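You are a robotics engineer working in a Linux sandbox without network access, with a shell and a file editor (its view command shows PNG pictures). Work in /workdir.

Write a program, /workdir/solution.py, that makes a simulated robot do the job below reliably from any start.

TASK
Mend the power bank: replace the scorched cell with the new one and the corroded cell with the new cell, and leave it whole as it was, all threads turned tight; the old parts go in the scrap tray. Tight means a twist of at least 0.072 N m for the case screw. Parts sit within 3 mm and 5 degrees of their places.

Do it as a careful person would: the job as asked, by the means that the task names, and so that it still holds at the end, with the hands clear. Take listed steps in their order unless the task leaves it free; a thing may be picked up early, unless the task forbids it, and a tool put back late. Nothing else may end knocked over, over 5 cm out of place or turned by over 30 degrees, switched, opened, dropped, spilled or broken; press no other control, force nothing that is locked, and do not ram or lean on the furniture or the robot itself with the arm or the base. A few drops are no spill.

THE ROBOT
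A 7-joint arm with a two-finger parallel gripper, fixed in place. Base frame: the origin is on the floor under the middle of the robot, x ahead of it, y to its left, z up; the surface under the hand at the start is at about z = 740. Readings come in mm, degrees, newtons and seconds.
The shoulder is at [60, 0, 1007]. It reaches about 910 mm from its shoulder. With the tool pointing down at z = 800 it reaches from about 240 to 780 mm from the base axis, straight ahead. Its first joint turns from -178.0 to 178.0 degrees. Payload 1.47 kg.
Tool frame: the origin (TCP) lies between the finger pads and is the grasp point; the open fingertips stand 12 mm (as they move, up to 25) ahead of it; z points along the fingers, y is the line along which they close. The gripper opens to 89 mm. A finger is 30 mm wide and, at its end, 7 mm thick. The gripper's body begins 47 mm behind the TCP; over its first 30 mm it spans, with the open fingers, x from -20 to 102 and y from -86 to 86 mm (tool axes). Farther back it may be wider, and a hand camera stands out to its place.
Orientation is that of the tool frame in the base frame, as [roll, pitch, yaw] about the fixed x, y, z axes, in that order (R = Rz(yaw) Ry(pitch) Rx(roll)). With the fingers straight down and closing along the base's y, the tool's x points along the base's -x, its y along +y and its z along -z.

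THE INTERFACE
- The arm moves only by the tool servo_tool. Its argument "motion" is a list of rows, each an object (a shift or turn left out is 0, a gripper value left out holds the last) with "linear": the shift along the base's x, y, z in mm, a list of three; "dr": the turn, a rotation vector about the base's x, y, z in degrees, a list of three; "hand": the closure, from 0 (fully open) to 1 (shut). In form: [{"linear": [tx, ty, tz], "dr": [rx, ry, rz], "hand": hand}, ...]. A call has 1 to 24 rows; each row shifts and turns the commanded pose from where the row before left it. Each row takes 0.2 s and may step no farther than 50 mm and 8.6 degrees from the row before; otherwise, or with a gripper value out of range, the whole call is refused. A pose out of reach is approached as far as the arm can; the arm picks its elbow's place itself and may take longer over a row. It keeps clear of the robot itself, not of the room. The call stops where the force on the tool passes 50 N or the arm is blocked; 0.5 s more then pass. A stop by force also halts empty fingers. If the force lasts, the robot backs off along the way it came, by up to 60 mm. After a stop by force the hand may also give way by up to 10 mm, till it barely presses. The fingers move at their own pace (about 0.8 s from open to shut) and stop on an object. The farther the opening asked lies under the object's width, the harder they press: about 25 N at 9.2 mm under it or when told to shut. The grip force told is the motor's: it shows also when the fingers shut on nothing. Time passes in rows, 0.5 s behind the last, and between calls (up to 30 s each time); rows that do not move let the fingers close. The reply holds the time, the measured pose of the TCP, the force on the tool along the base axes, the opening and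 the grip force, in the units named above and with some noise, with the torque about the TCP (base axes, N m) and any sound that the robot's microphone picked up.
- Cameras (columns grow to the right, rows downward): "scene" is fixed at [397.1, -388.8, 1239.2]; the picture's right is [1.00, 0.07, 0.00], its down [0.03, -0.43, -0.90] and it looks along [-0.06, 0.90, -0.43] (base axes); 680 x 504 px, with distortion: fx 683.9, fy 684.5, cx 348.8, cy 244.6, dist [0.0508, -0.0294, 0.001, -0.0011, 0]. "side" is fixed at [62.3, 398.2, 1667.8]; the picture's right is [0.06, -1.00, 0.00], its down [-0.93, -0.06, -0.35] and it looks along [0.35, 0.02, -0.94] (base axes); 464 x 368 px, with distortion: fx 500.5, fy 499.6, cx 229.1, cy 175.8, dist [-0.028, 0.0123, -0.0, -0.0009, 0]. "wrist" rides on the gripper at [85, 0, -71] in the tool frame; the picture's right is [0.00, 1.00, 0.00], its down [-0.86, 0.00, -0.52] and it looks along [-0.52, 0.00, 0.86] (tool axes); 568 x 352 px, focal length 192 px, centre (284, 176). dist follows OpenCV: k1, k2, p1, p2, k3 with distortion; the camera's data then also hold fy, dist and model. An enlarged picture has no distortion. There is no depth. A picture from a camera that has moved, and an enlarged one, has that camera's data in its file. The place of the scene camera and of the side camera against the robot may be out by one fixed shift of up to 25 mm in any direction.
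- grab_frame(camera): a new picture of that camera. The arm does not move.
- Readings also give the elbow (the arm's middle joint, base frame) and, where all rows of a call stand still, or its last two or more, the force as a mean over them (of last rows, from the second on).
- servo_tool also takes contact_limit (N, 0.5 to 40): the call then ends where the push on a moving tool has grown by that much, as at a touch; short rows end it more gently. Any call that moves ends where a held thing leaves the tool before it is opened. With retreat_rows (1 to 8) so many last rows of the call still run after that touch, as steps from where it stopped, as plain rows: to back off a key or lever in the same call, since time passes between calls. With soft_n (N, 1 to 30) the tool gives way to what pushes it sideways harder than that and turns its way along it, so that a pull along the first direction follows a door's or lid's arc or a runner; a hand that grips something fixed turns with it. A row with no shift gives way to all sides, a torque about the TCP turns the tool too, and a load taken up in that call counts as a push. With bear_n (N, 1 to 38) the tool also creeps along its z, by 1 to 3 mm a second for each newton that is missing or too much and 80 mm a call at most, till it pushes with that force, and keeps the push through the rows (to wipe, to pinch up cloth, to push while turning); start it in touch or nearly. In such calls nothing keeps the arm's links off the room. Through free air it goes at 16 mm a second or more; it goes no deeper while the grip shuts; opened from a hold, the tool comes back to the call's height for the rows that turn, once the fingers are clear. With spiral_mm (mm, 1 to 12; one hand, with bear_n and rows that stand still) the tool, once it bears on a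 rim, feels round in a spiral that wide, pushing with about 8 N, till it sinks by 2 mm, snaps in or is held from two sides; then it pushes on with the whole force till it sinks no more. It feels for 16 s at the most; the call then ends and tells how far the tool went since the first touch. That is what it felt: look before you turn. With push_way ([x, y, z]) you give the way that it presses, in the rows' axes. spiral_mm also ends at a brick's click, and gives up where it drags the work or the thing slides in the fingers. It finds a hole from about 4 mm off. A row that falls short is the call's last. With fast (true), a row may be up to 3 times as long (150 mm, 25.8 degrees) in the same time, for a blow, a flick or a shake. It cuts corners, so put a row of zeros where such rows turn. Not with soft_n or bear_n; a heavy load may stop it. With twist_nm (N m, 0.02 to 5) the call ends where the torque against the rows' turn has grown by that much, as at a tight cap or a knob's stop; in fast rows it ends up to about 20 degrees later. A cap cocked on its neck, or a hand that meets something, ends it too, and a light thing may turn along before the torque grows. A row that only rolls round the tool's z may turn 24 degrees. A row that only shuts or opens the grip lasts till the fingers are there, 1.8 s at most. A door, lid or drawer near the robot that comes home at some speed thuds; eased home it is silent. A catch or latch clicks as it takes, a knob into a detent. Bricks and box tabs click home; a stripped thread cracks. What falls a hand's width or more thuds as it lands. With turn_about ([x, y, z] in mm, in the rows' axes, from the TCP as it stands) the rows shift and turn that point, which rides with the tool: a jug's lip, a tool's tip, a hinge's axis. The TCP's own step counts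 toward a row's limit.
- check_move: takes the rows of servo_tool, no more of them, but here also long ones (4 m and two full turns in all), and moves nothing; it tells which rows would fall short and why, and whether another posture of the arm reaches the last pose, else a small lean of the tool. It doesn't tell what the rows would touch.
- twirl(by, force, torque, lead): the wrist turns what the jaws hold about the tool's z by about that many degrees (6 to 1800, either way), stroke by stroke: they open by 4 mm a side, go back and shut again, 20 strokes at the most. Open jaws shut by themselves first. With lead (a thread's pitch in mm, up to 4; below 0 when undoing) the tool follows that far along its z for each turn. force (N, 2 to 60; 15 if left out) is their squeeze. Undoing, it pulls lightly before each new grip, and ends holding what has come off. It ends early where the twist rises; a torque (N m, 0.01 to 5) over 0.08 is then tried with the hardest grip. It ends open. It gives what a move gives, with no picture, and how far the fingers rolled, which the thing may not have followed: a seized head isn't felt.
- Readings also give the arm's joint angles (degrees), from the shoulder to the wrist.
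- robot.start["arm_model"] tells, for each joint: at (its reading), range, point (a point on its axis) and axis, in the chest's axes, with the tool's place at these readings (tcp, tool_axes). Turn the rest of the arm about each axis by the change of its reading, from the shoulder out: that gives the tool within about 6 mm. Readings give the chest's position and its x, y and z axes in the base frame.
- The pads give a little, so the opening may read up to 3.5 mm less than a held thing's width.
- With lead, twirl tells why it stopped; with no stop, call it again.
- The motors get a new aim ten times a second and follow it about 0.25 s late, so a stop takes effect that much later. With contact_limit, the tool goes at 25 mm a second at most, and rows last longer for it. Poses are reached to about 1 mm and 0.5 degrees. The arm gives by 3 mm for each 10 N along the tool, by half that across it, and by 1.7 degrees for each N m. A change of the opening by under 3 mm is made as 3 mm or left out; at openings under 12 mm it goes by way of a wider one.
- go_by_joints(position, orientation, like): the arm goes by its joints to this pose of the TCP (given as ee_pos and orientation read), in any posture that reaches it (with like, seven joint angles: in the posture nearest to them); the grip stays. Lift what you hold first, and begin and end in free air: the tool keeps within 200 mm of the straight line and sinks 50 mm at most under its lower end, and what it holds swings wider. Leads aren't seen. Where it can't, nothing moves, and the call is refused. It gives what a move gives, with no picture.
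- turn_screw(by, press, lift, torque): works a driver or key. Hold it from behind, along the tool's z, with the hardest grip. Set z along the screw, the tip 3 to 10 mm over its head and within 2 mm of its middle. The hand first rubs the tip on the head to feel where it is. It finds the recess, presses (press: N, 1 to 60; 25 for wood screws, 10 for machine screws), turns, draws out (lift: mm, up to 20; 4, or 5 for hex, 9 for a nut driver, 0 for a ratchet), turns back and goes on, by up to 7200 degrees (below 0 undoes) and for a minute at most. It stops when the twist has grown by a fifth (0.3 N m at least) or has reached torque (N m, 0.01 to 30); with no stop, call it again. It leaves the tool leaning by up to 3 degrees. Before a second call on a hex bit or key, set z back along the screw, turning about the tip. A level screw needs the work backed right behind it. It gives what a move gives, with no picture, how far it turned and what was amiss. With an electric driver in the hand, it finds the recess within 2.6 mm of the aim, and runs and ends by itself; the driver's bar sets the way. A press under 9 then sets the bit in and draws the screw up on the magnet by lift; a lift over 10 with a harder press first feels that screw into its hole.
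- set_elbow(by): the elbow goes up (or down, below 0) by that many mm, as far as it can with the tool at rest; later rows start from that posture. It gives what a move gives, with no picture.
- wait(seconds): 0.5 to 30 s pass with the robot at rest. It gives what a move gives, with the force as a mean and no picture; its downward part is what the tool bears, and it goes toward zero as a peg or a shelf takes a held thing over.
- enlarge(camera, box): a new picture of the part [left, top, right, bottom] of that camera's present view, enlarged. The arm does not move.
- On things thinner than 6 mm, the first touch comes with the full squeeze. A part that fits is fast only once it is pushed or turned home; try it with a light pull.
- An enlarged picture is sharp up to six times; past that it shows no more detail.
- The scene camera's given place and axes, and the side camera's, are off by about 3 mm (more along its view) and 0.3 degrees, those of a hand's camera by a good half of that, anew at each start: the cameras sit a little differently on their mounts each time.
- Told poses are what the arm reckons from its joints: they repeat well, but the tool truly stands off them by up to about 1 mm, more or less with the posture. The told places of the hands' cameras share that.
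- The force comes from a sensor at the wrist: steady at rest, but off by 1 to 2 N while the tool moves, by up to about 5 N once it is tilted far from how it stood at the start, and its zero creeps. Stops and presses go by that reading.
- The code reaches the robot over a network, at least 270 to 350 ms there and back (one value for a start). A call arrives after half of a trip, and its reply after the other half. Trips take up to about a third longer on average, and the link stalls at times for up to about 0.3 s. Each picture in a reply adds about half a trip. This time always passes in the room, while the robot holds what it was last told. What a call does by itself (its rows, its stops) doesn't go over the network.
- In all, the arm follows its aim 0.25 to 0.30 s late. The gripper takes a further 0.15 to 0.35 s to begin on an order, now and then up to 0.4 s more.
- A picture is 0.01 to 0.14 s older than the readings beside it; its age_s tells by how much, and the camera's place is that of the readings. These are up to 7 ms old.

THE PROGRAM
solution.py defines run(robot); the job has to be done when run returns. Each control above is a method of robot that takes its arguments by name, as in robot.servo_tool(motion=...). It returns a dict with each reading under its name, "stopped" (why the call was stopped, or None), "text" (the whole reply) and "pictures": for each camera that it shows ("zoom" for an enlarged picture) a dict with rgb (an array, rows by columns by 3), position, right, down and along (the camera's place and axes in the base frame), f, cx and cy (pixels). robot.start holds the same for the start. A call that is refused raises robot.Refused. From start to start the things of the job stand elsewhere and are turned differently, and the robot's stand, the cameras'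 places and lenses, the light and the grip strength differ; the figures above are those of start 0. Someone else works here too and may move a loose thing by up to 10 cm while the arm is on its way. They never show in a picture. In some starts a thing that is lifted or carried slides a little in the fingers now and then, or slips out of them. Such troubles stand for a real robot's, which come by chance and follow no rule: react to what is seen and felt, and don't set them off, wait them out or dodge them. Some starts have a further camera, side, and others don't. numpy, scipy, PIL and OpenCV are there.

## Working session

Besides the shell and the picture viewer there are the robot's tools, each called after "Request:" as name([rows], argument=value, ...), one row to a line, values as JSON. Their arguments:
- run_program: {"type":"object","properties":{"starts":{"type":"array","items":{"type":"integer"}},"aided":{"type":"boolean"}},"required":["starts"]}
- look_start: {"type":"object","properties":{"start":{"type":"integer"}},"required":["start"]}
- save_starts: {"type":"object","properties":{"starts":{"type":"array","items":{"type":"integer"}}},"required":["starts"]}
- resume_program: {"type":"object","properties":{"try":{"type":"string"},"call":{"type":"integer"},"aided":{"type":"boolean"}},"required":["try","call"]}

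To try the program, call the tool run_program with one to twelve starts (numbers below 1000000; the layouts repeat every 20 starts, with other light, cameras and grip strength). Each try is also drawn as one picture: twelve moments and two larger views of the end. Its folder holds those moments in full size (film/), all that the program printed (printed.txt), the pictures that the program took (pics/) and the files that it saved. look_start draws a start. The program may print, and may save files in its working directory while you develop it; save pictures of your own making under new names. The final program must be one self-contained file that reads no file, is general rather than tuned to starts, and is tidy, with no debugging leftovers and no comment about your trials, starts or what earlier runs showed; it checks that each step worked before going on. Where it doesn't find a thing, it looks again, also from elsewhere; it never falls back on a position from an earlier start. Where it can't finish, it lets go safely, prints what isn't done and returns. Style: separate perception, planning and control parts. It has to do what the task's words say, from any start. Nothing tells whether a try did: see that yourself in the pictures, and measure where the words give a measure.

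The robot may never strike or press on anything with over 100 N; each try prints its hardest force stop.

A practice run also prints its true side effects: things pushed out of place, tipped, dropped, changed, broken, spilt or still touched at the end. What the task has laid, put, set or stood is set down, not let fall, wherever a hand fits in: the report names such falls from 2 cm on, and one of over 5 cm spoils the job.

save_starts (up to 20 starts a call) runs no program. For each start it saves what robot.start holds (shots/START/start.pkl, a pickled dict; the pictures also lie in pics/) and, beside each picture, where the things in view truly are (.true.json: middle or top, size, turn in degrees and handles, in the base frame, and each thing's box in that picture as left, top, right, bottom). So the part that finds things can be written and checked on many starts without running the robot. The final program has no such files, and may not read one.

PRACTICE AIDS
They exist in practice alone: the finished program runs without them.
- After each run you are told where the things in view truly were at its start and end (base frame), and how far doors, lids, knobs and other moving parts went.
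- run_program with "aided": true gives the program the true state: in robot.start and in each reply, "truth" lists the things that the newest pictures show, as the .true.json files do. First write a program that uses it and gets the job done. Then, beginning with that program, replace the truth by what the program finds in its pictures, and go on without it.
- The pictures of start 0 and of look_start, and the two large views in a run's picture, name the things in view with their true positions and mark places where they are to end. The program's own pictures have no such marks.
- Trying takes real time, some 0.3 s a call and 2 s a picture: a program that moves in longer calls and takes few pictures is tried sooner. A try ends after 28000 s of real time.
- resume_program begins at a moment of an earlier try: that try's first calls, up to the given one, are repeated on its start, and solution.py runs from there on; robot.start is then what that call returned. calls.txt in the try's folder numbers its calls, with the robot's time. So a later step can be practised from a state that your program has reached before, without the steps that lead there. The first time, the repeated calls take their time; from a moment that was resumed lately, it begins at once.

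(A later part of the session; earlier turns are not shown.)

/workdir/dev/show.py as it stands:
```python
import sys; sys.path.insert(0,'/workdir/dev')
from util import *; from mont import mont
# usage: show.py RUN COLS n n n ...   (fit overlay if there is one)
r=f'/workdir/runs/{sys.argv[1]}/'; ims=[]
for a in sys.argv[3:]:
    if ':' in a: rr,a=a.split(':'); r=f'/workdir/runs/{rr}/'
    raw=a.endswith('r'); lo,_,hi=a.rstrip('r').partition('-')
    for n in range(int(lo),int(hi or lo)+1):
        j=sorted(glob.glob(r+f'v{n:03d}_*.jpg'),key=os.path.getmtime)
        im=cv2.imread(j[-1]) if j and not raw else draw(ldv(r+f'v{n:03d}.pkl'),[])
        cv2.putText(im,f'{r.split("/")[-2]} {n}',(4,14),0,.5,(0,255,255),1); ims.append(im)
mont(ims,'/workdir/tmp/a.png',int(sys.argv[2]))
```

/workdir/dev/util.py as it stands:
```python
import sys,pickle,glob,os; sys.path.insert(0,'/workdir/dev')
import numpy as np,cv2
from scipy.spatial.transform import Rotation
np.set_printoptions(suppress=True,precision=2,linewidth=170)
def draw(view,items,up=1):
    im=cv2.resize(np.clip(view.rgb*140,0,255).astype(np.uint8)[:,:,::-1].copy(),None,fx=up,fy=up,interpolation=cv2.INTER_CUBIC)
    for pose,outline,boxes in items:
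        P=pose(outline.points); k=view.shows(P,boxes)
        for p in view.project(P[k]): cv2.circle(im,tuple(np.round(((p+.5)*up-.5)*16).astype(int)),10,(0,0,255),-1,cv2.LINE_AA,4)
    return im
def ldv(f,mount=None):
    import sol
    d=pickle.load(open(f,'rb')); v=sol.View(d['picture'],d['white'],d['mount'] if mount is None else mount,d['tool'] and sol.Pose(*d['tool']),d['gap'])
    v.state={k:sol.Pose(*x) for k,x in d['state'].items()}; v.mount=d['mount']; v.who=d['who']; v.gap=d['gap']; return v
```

View /workdir/tmp/a.png

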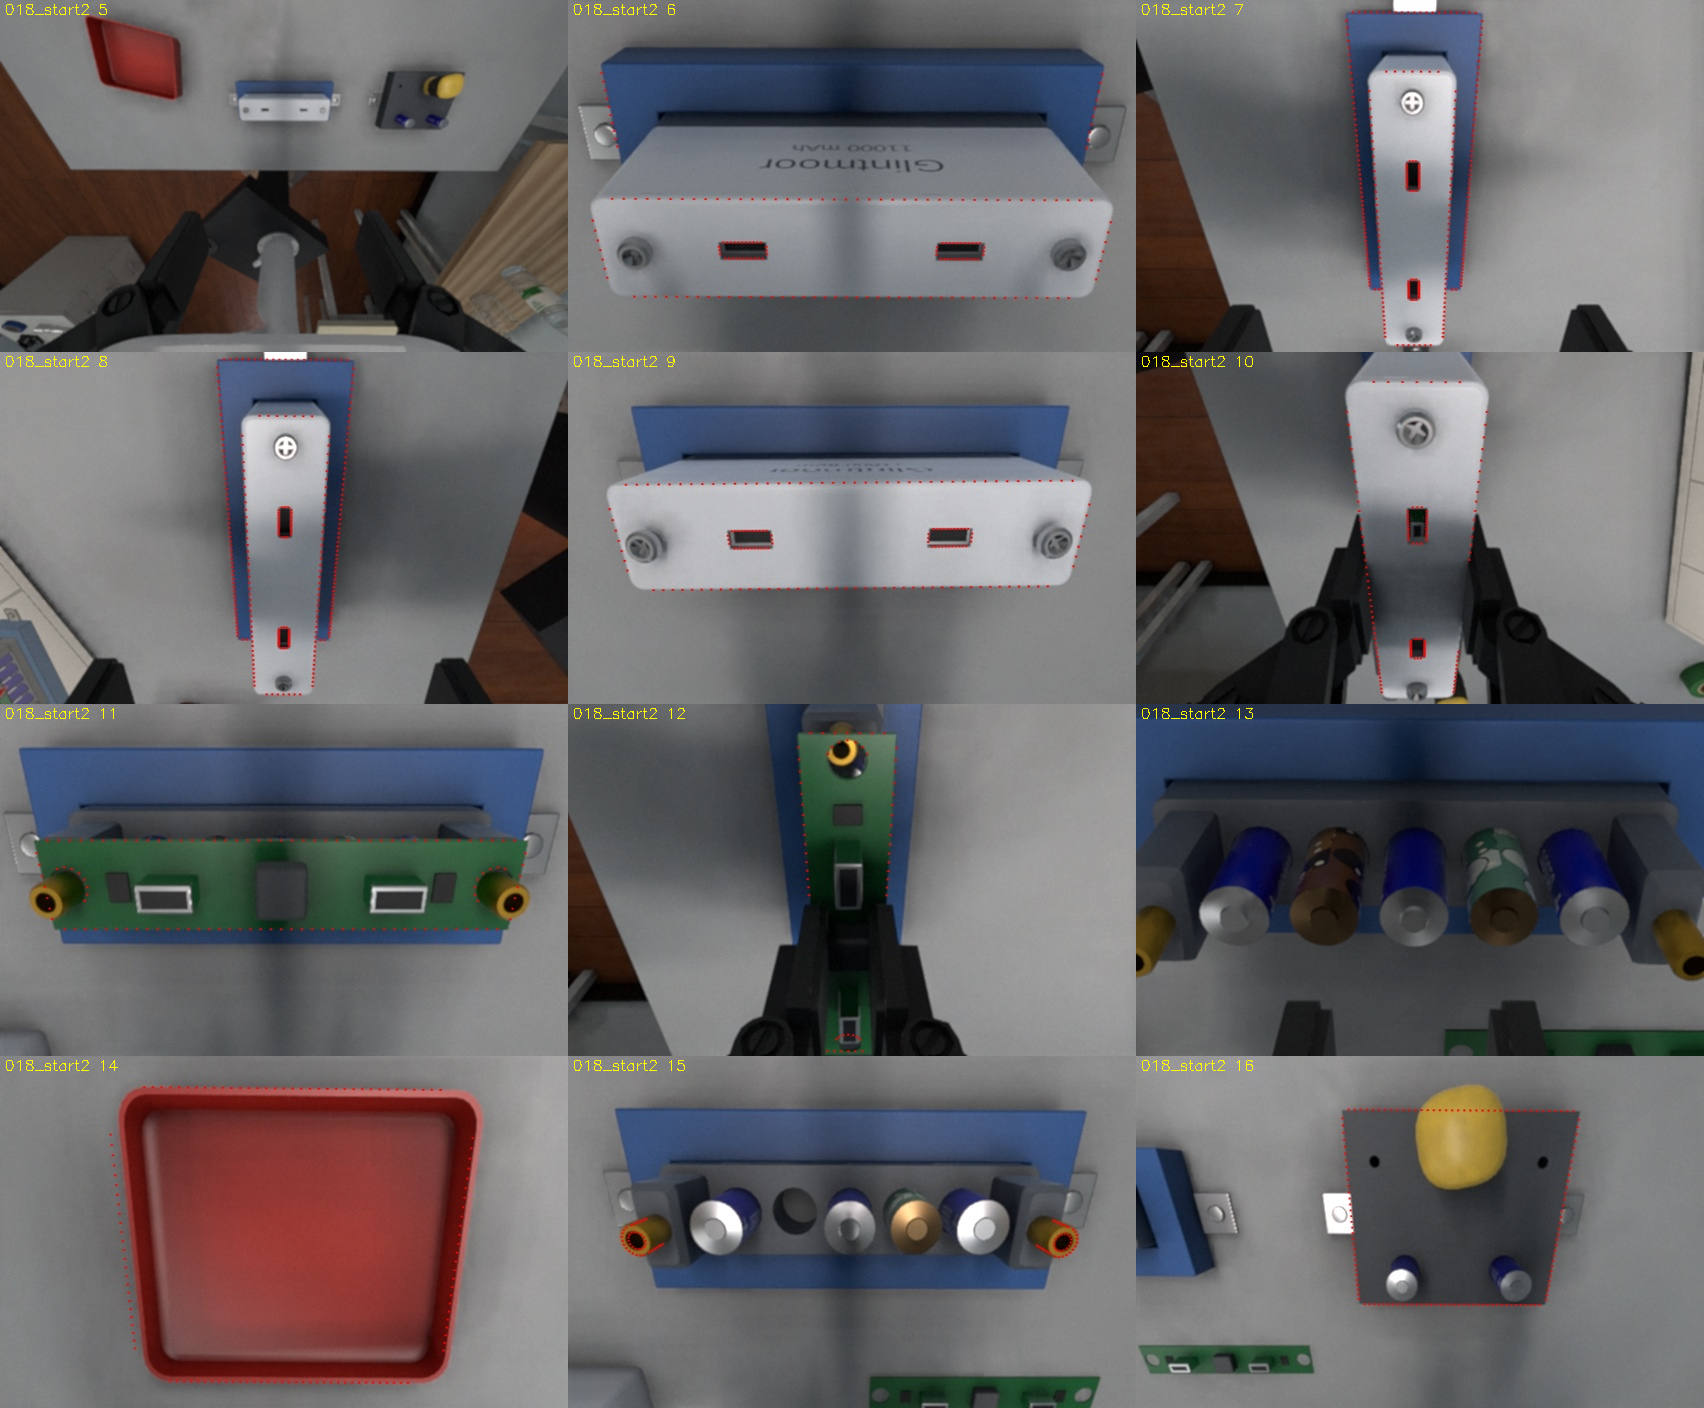

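```bash
cd /workdir && python3 dev/show.py 018_start2 3 18 19 24 33 34 27 018_start10:19 34 018_start3:12 && grep -A1 "pic v0\(19\|24\|10\|30\|12\|27\)" runs/018_start{2,10}/log.txt | grep fit | cut -c1-150
```

```text
runs/018_start2/log.txt-  fit in_hand ['v010'] x [-0.24  1.61  0.27 -0.33 -0.61 -0.24] share 0.94
runs/018_start2/log.txt-  fit in_hand ['v012'] x [ 0.38  0.91  1.08  0.06  1.06 -0.34] share 0.81
runs/018_start2/log.txt-  fit in_hand ['v019'] x [-0.57 -1.22 -0.02 -0.4   0.9   0.  ] share 0.70
runs/018_start2/log.txt-  fit in_hand ['v024'] x [-2.   -1.5  -0.73 -0.43 -0.05 -0.  ] share 0.66
runs/018_start2/log.txt-  fit in_hand ['v027'] x [ 0.36  0.97  1.27  0.09  0.18 -0.33] share 0.92
runs/018_start2/log.txt-  fit in_hand ['v030'] x [-0.22  1.6   0.19 -0.28 -0.39  0.1 ] share 0.92
runs/018_start10/log.txt-  fit in_hand ['v010'] x [-0.02 -1.01  0.43  0.22 -0.5   0.18] share 1.00
runs/018_start10/log.txt-  fit in_hand ['v012'] x [-0.06 -0.65  1.39  0.03  0.5   0.06] share 0.93
runs/018_start10/log.txt-  fit in_hand ['v019'] x [-0.04  1.41 -1.38  0.38  1.01 -0.  ] share 0.81
runs/018_start10/log.txt-  fit in_hand ['v024'] x [ 0.07  1.01 -1.11  0.01  1.21  0.  ] share 0.83
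runs/018_start10/log.txt-  fit in_hand ['v027'] x [-0.41 -1.08  0.48 -0.08  0.5   0.  ] share 0.93
runs/018_start10/log.txt-  fit in_hand ['v030'] x [-0.27 -0.76 -0.28  0.15 -0.36 -0.24] share 1.00
```

View /workdir/tmp/a.png

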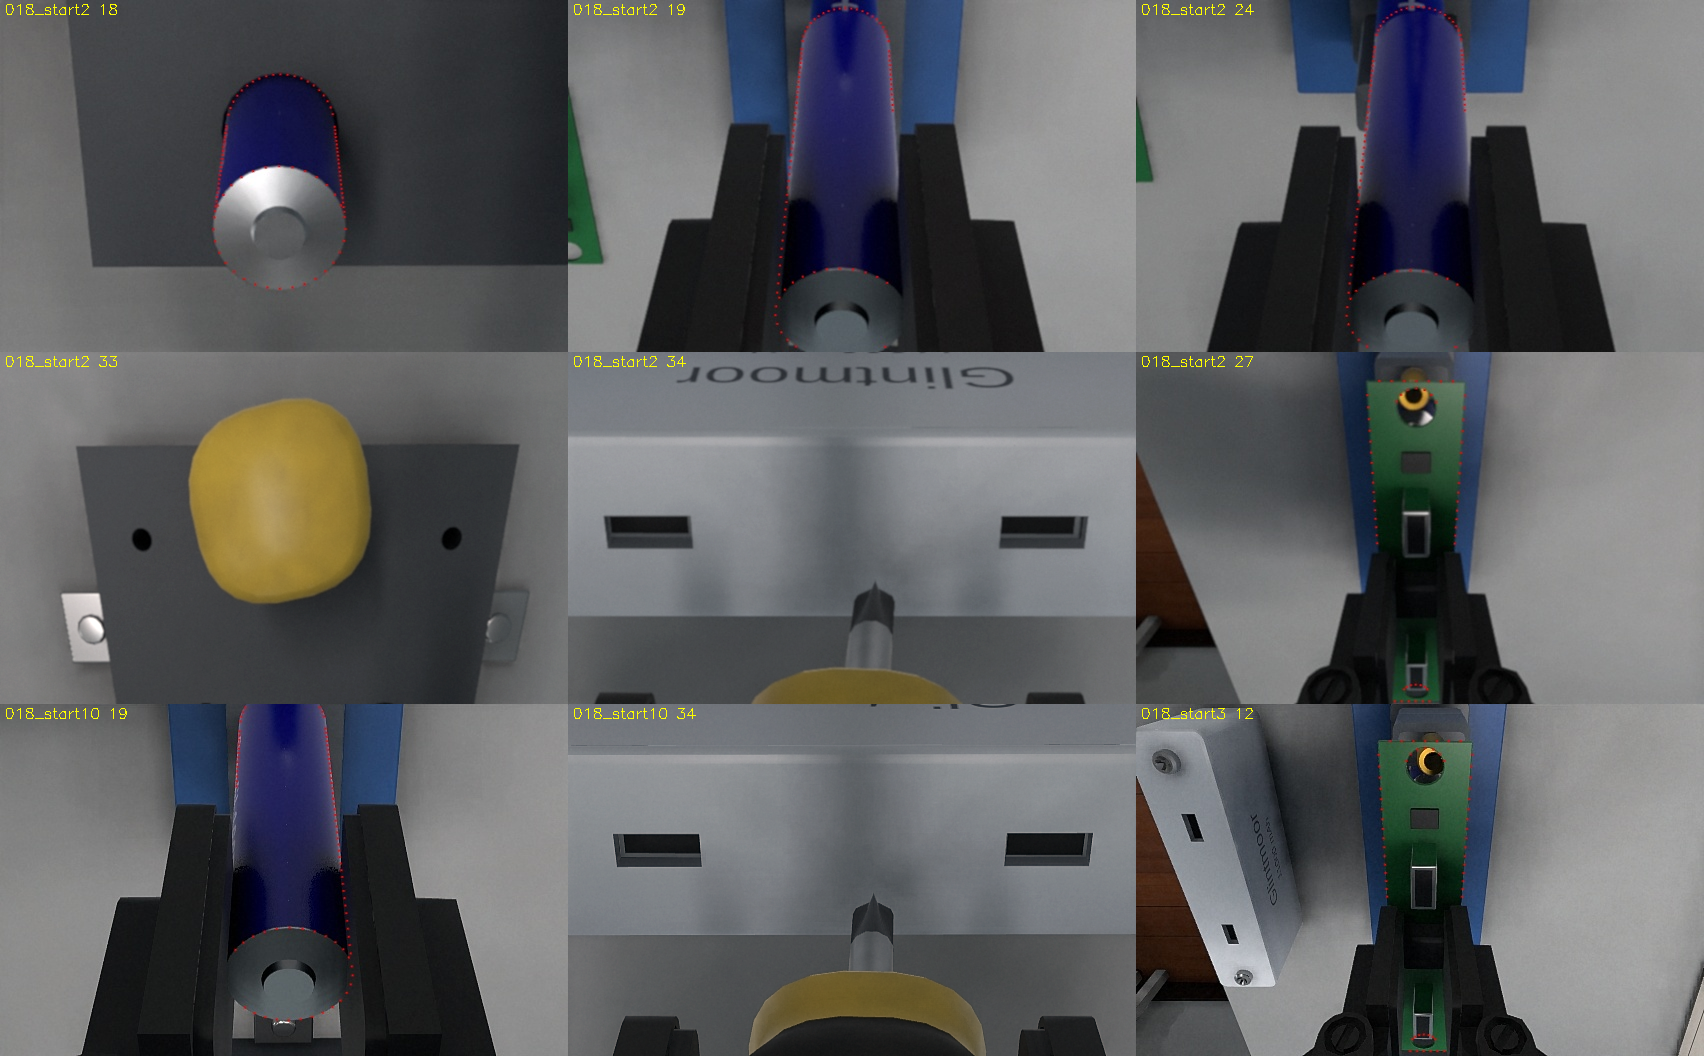

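```bash
cd /workdir && grep -h "feel<lower" runs/018_start{2,10,3}/log.txt | sed -E 's/ T \[.*\] g/ g/; s/: the force on.*//' | cut -c1-150; grep -h -B1 -A1 "twist\|turned" runs/019_start3/log.txt runs/018_start2/log.txt | grep -v roll | cut -c1-420 | tail -12; grep -h "left the" runs/018*/log.txt | cut -c1-260; cat runs/018_start0/printed.txt | head -20
```

```text
#176 380s feel<lower [-22.13  -0.67 106.3 ] y-179.9 t[0.8 0.4] F [-0.1  0.1 -0.4] g 16.1 24.8 q7 -88  
#177 385s feel<lower [-22.13  -0.1   79.7 ] y-179.9 t[0.8 0.4] F [ 0.1 -0.1  0.3] g 16.1 24.8 q7 -86 STOP stopped in row 20
#212 454s feel<lower [ 18.53  -0.86 106.9 ] y179.9 t[-0.2  0.4] F [ 0.1  0.4 -0.8] g 16.1 24.8 q7 -92  
#213 459s feel<lower [18.81 -0.58 80.2 ] y179.9 t[-0.2  0.4] F [-0.2  0.1  0.1] g 16.1 24.7 q7 -91 STOP stopped in row 20
#231 492s feel<lower [ -0.85  -0.16 120.6 ] y-179.8 t[-0.1 -0.2] F [0.1 0.1 0.4] g 13.9 24.6 q7 -92 STOP stopped in row 7
#234 498s feel<lower [ -1.06  -1.08 114.9 ] y-179.8 t[-0.5  0.1] F [-0.1  0.5 -0.4] g 13.9 25.2 q7 -91  
#235 500s feel<lower [ -1.2  -0.8 104.9] y-179.8 t[-0.4  0.1] F [0.1 0.1 0.2] g 13.9 25.3 q7 -91 STOP stopped in row 9
#253 536s feel<lower [ -0.21  -1.64 129.2 ] y-179.9 t[ 0.2 -0.2] F [-0.1  0.2 -0.8] g 31.9 24.8 q7 -93  
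#254 542s feel<lower [ 0.07 -0.94 95.7 ] y-179.9 t[ 0.2 -0.2] F [-0.4  0.3 -0.2] g 31.9 24.7 q7 -92 STOP stopped in row 24
#179 391s feel<lower [-20.81   0.47 109.6 ] y-179.4 t[ 1.1 -0.4] F [ 0.2 -0.1 -0.2] g 16.0 28.1 q7 -81 STOP stopped in row 12
#182 397s feel<lower [-21.1    0.62 109.5 ] y-179.9 t[ 0.8 -0.8] F [0.6 0.1 0.2] g 16.0 27.6 q7 -80 STOP stopped in row 12
#185 403s feel<lower [-22.09   1.04 110.6 ] y-179.4 t[ 1.1 -0.4] F [-0.4  0.2 -0.1] g 16.0 27.6 q7 -80 STOP stopped in row 9
#188 409s feel<lower [-19.61   0.55 108.  ] y-179.4 t[ 1.1 -0.4] F [-0.1 -0.1 -0.3] g 16.0 27.9 q7 -81  
#189 414s feel<lower [-19.97   0.9   80.8 ] y-179.9 t[ 1.2 -1. ] F [0.1 0.1 0.1] g 16.0 27.6 q7 -79 STOP stopped in row 20
#224 484s feel<lower [ 21.54   0.04 107.5 ] y-179.8 t[1.1 0. ] F [ 1.8 -0.2 -0.8] g 16.0 27.7 q7 -86  
#225 490s feel<lower [21.47  0.39 80.7 ] y-179.7 t[ 1.3 -0.1] F [ 0.1  0.  -0.1] g 16.0 27.9 q7 -86 STOP stopped in row 20
#243 525s feel<lower [ -0.24   0.58 116.  ] y179.9 t[-0.5 -0.3] F [ 0.1  0.3 -0.8] g 14.0 27.6 q7 -78  
#244 528s feel<lower [ -0.66   0.57 105.6 ] y179.9 t[-0.5 -0.3] F [ 0.4 -0.2 -0.3] g 14.0 27.7 q7 -78 STOP stopped in row 9
#262 562s feel<lower [ -0.38   0.43 129.2 ] y-179.8 t[0.3 0. ] F [-0.2 -0.1 -1.2] g 32.0 28.0 q7 -83  
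#263 568s feel<lower [-0.31  0.93 95.3 ] y-179.8 t[0.3 0. ] F [-0.   0.3 -0.1] g 32.0 28.7 q7 -82 STOP stopped in row 24
#179 397s feel<lower [-19.59   0.74 107.4 ] y179.9 t[1.1 0.2] F [ 0.7 -0.1 -0.5] g 16.1 23.3 q7 -103  
#180 402s feel<lower [-19.59   0.74  80.4 ] y179.9 t[1.2 0.2] F [-0.  -0.1  0. ] g 16.1 22.8 q7 -102 STOP stopped in row 20
#215 473s feel<lower [ 22.41   0.92 108.9 ] y180.0 t[1.1 0.1] F [-0.  -0.4 -0.7] g 16.1 23.1 q7 -106 STOP stopped in row 12
#218 478s feel<lower [ 21.64   1.7  110.3 ] y180.0 t[1.2 0.8] F [-0.2 -0.4 -0.3] g 16.1 22.8 q7 -106 STOP stopped in row 8
#221 484s feel<lower [ 21.21   0.99 110.2 ] y180.0 t[1.1 0.1] F [-0.3 -0.3  0. ] g 16.1 22.8 q7 -106 STOP stopped in row 9
#224 490s feel<lower [ 23.33   1.27 106.9 ] y-179.4 t[1.1 0.1] F [-0.4 -0.4 -0.7] g 16.1 23.0 q7 -106  
#225 495s feel<lower [23.47  1.41 80.6 ] y-179.4 t[1.1 0.1] F [-0.4 -0.2 -0.2] g 16.1 23.1 q7 -105 STOP stopped in row 20
#243 530s feel<lower [ -0.29  -0.37 116.2 ] y179.9 t[-0.1  0. ] F [-0.3 -0.3 -0.1] g 0.0 18.4 q7 -107  
#244 533s feel<lower [ -0.71  -0.37 101.7 ] y179.9 t[-0.1  0. ] F [-0.4 -0.2 -0.2] g 0.0 18.6 q7 -107  
#262 568s feel<lower [ -0.07   0.97 132.5 ] y179.9 t[0.4 0.3] F [-0.3 -0.3 -0.8] g 31.8 23.0 q7 -111  
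#263 574s feel<lower [ 0.07  1.54 98.9 ] y179.9 t[0.4 0.3] F [-0.3 -0.6 -0.1] g 31.8 23.0 q7 -111 STOP stopped in row 24
#171 364s move<go [ 52.73  -7.97 194.9 ] y152.8 t[-0.  -0.1] F [ 0.1 -0.2  0.3] T [0.021, 0.021, 0.0] g 0.0 19.9 q7 -64 STOP stopped in row 13: the held thing left the tool; the commanded pose is now the measured one {'heard': 'thud'}
#116 257s move<pick [  1.15   0.11 136.2 ] y180.0 t[-0.1 -0.1] F [0.5 0.2 0.7] T [-0.007, 0.064, -0.01] g 0.0 17.0 q7 -101 STOP stopped in row 5: the held thing left the tool; the commanded pose is now the measured one 
#128 286s open<shut<pick [  0.73   2.52 120.3 ] y180.0 t[-0.2 -0.5] F [ 0.4 -0.4  0.3] T [0.064, 0.064, 0.0] g 0.0 22.6 q7 -98 STOP stopped in row 1: the held thing left the tool; the commanded pose is now the measured one {'mean force': [-5.95, -5.18, 23.54]}
#130 288s move<pick [  0.81   3.01 124.6 ] y180.0 t[-0.2 -0.5] F [-0.  -0.4  0.1] T [0.049, -0.007, 0.0] g 0.0 22.2 q7 -98 STOP stopped in row 3: the held thing left the tool; the commanded pose is now the measured one 
#208 448s move<go [279.62 -27.9  192.4 ] y89.8 t[-0.1 -0.2] F [ 0.4 -0.2 -0.3] T [0.01, 0.09, 0.01] g 0.0 23.1 q7 -56 STOP stopped in row 3: the held thing left the tool; the commanded pose is now the measured one 
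#240 524s move<go [-11.33  -5.72 150.2 ] y180.0 t[0. 0.] F [-0.2  0.1  0. ] T [-0.0, -0.042, -0.01] g 0.0 18.9 q7 -107 STOP stopped in row 10: the held thing left the tool; the commanded pose is now the measured one {'heard': 'thud'}
```

```bash
cd /workdir && grep -h "turn_screw" runs/018_start{2,3,10}/calls.txt; for r in 018_start2 018_start3 018_start10 019_start3; do grep -h "^#[0-9]* [0-9]*s  *\[" runs/$r/log.txt | cut -c1-520; done; cat dev/x4.py; grep -h "twist has\|amiss" runs/01*/log.txt | cut -c1-400 | head
```

```text
333 787.0 s turn_screw
340 855.8 s turn_screw
342 790.1 s turn_screw
347 862.5 s turn_screw
#333 787s  [-60.19  -2.69 184.3 ] y-61.7 t[-4.8  2.3] F [-0.2 -0.4 -1. ] T [0.049, -0.021, -0.01] g 33.9 22.4 q7 144  {'turned': 483.0}
#340 856s  [ 58.68  -1.79 186.2 ] y-72.5 t[-3.9  4. ] F [-0.4 -0.4 -1.1] T [0.028, -0.042, 0.0] g 33.9 22.5 q7 140  {'turned': 677.0}
#342 790s  [-60.41   0.14 179.6 ] y-152.4 t[2.6 2.7] F [-0.   0.4 -0.1] T [-0.12, -0.064, 0.0] g 33.5 27.9 q7 -105 STOP the twist has grown {'turned': 429.0}
#347 862s  [ 58.74  -1.04 181.9 ] y167.8 t[4.7 0.3] F [-0.5  1.3 -2.2] T [-0.099, -0.085, 0.02] g 33.5 28.1 q7 -81  {'turned': 718.0}
def _run0(robot):
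    job = restore_pic(robot, '018_start3', 'v031'); arm = job.arm; eyes = job.eyes
    job.case = job.refit(job.case.raised(DECK), cover_outline, COVER_HALF, COVER_HEIGHT, height=120).raised(-DECK)
    for x in SCREWS:
        job.reach_screw(x, -1, 3.0); base = arm.aim.p[2] - 3.0
        for k in range(14):
            if k: arm.roll(STROKE, base + max(0.9, 3.0 - 0.53 * k) - arm.aim.p[2])
            f0 = arm.force
            arm.shut()
            arm.roll(-STROKE, -0.3, step=23.5 if k < 11 else 12)
            d = (arm.force - f0) * [1, 1, 0]
            if k >= 7: truth('case screw')

            arm.open(15)
            if length(d) > 1: arm.move(arm.aim.shifted(0.15 * d))
        job.leave_screw()
    truth('case screw')
#10 104s  [ 62.13  -8.   178.8 ] y74.0 t[  2.6 -11.2] F [ 0.3 -0.   0.6] T [-0.092, 0.021, 0.02] g 33.5 24.6 q7 6 STOP the twist has grown {'turned': 4.0}
stopped: the twist has grown
#16 122s  [ 62.63  -7.78 178.6 ] y58.5 t[  1.3 -11.1] F [-0.4 -0.2  0.9] T [-0.092, 0.021, 0.01] g 33.5 24.5 q7 24 STOP the twist has grown {'turned': 4.0}
stopped: the twist has grown
#22 140s  [ 61.57  -7.85 178.4 ] y42.4 t[ -0.9 -10.2] F [ 0.3 -0.4  0.5] T [-0.057, 0.014, 0.01] g 33.5 25.1 q7 43 STOP the twist has grown {'turned': 4.0}
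stopped: the twist has grown
#28 163s  [ 61.07  -8.77 178.6 ] y6.2 t[-3.6 -7.4] F [ 0.   0.7 -0.6] T [-0.007, -0.035, 0.01] g 33.5 24.6 q7 84 STOP the twist has grown {'turned': 26.0}
stopped: the twist has grown
#347 812s  [ 59.47   0.43 179.4 ] y37.5 t[-2.8 -3.4] F [-0.2  1.3  0.4] T [-0.106, 0.021, -0.01] g 33.5 24.3 q7 53 STOP the twist has grown {'turned': 4.0}
#342 790s  [-60.41   0.14 179.6 ] y-152.4 t[2.6 2.7] F [-0.   0.4 -0.1] T [-0.12, -0.064, 0.0] g 33.5 27.9 q7 -105 STOP the twist has grown {'turned': 429.0}
```

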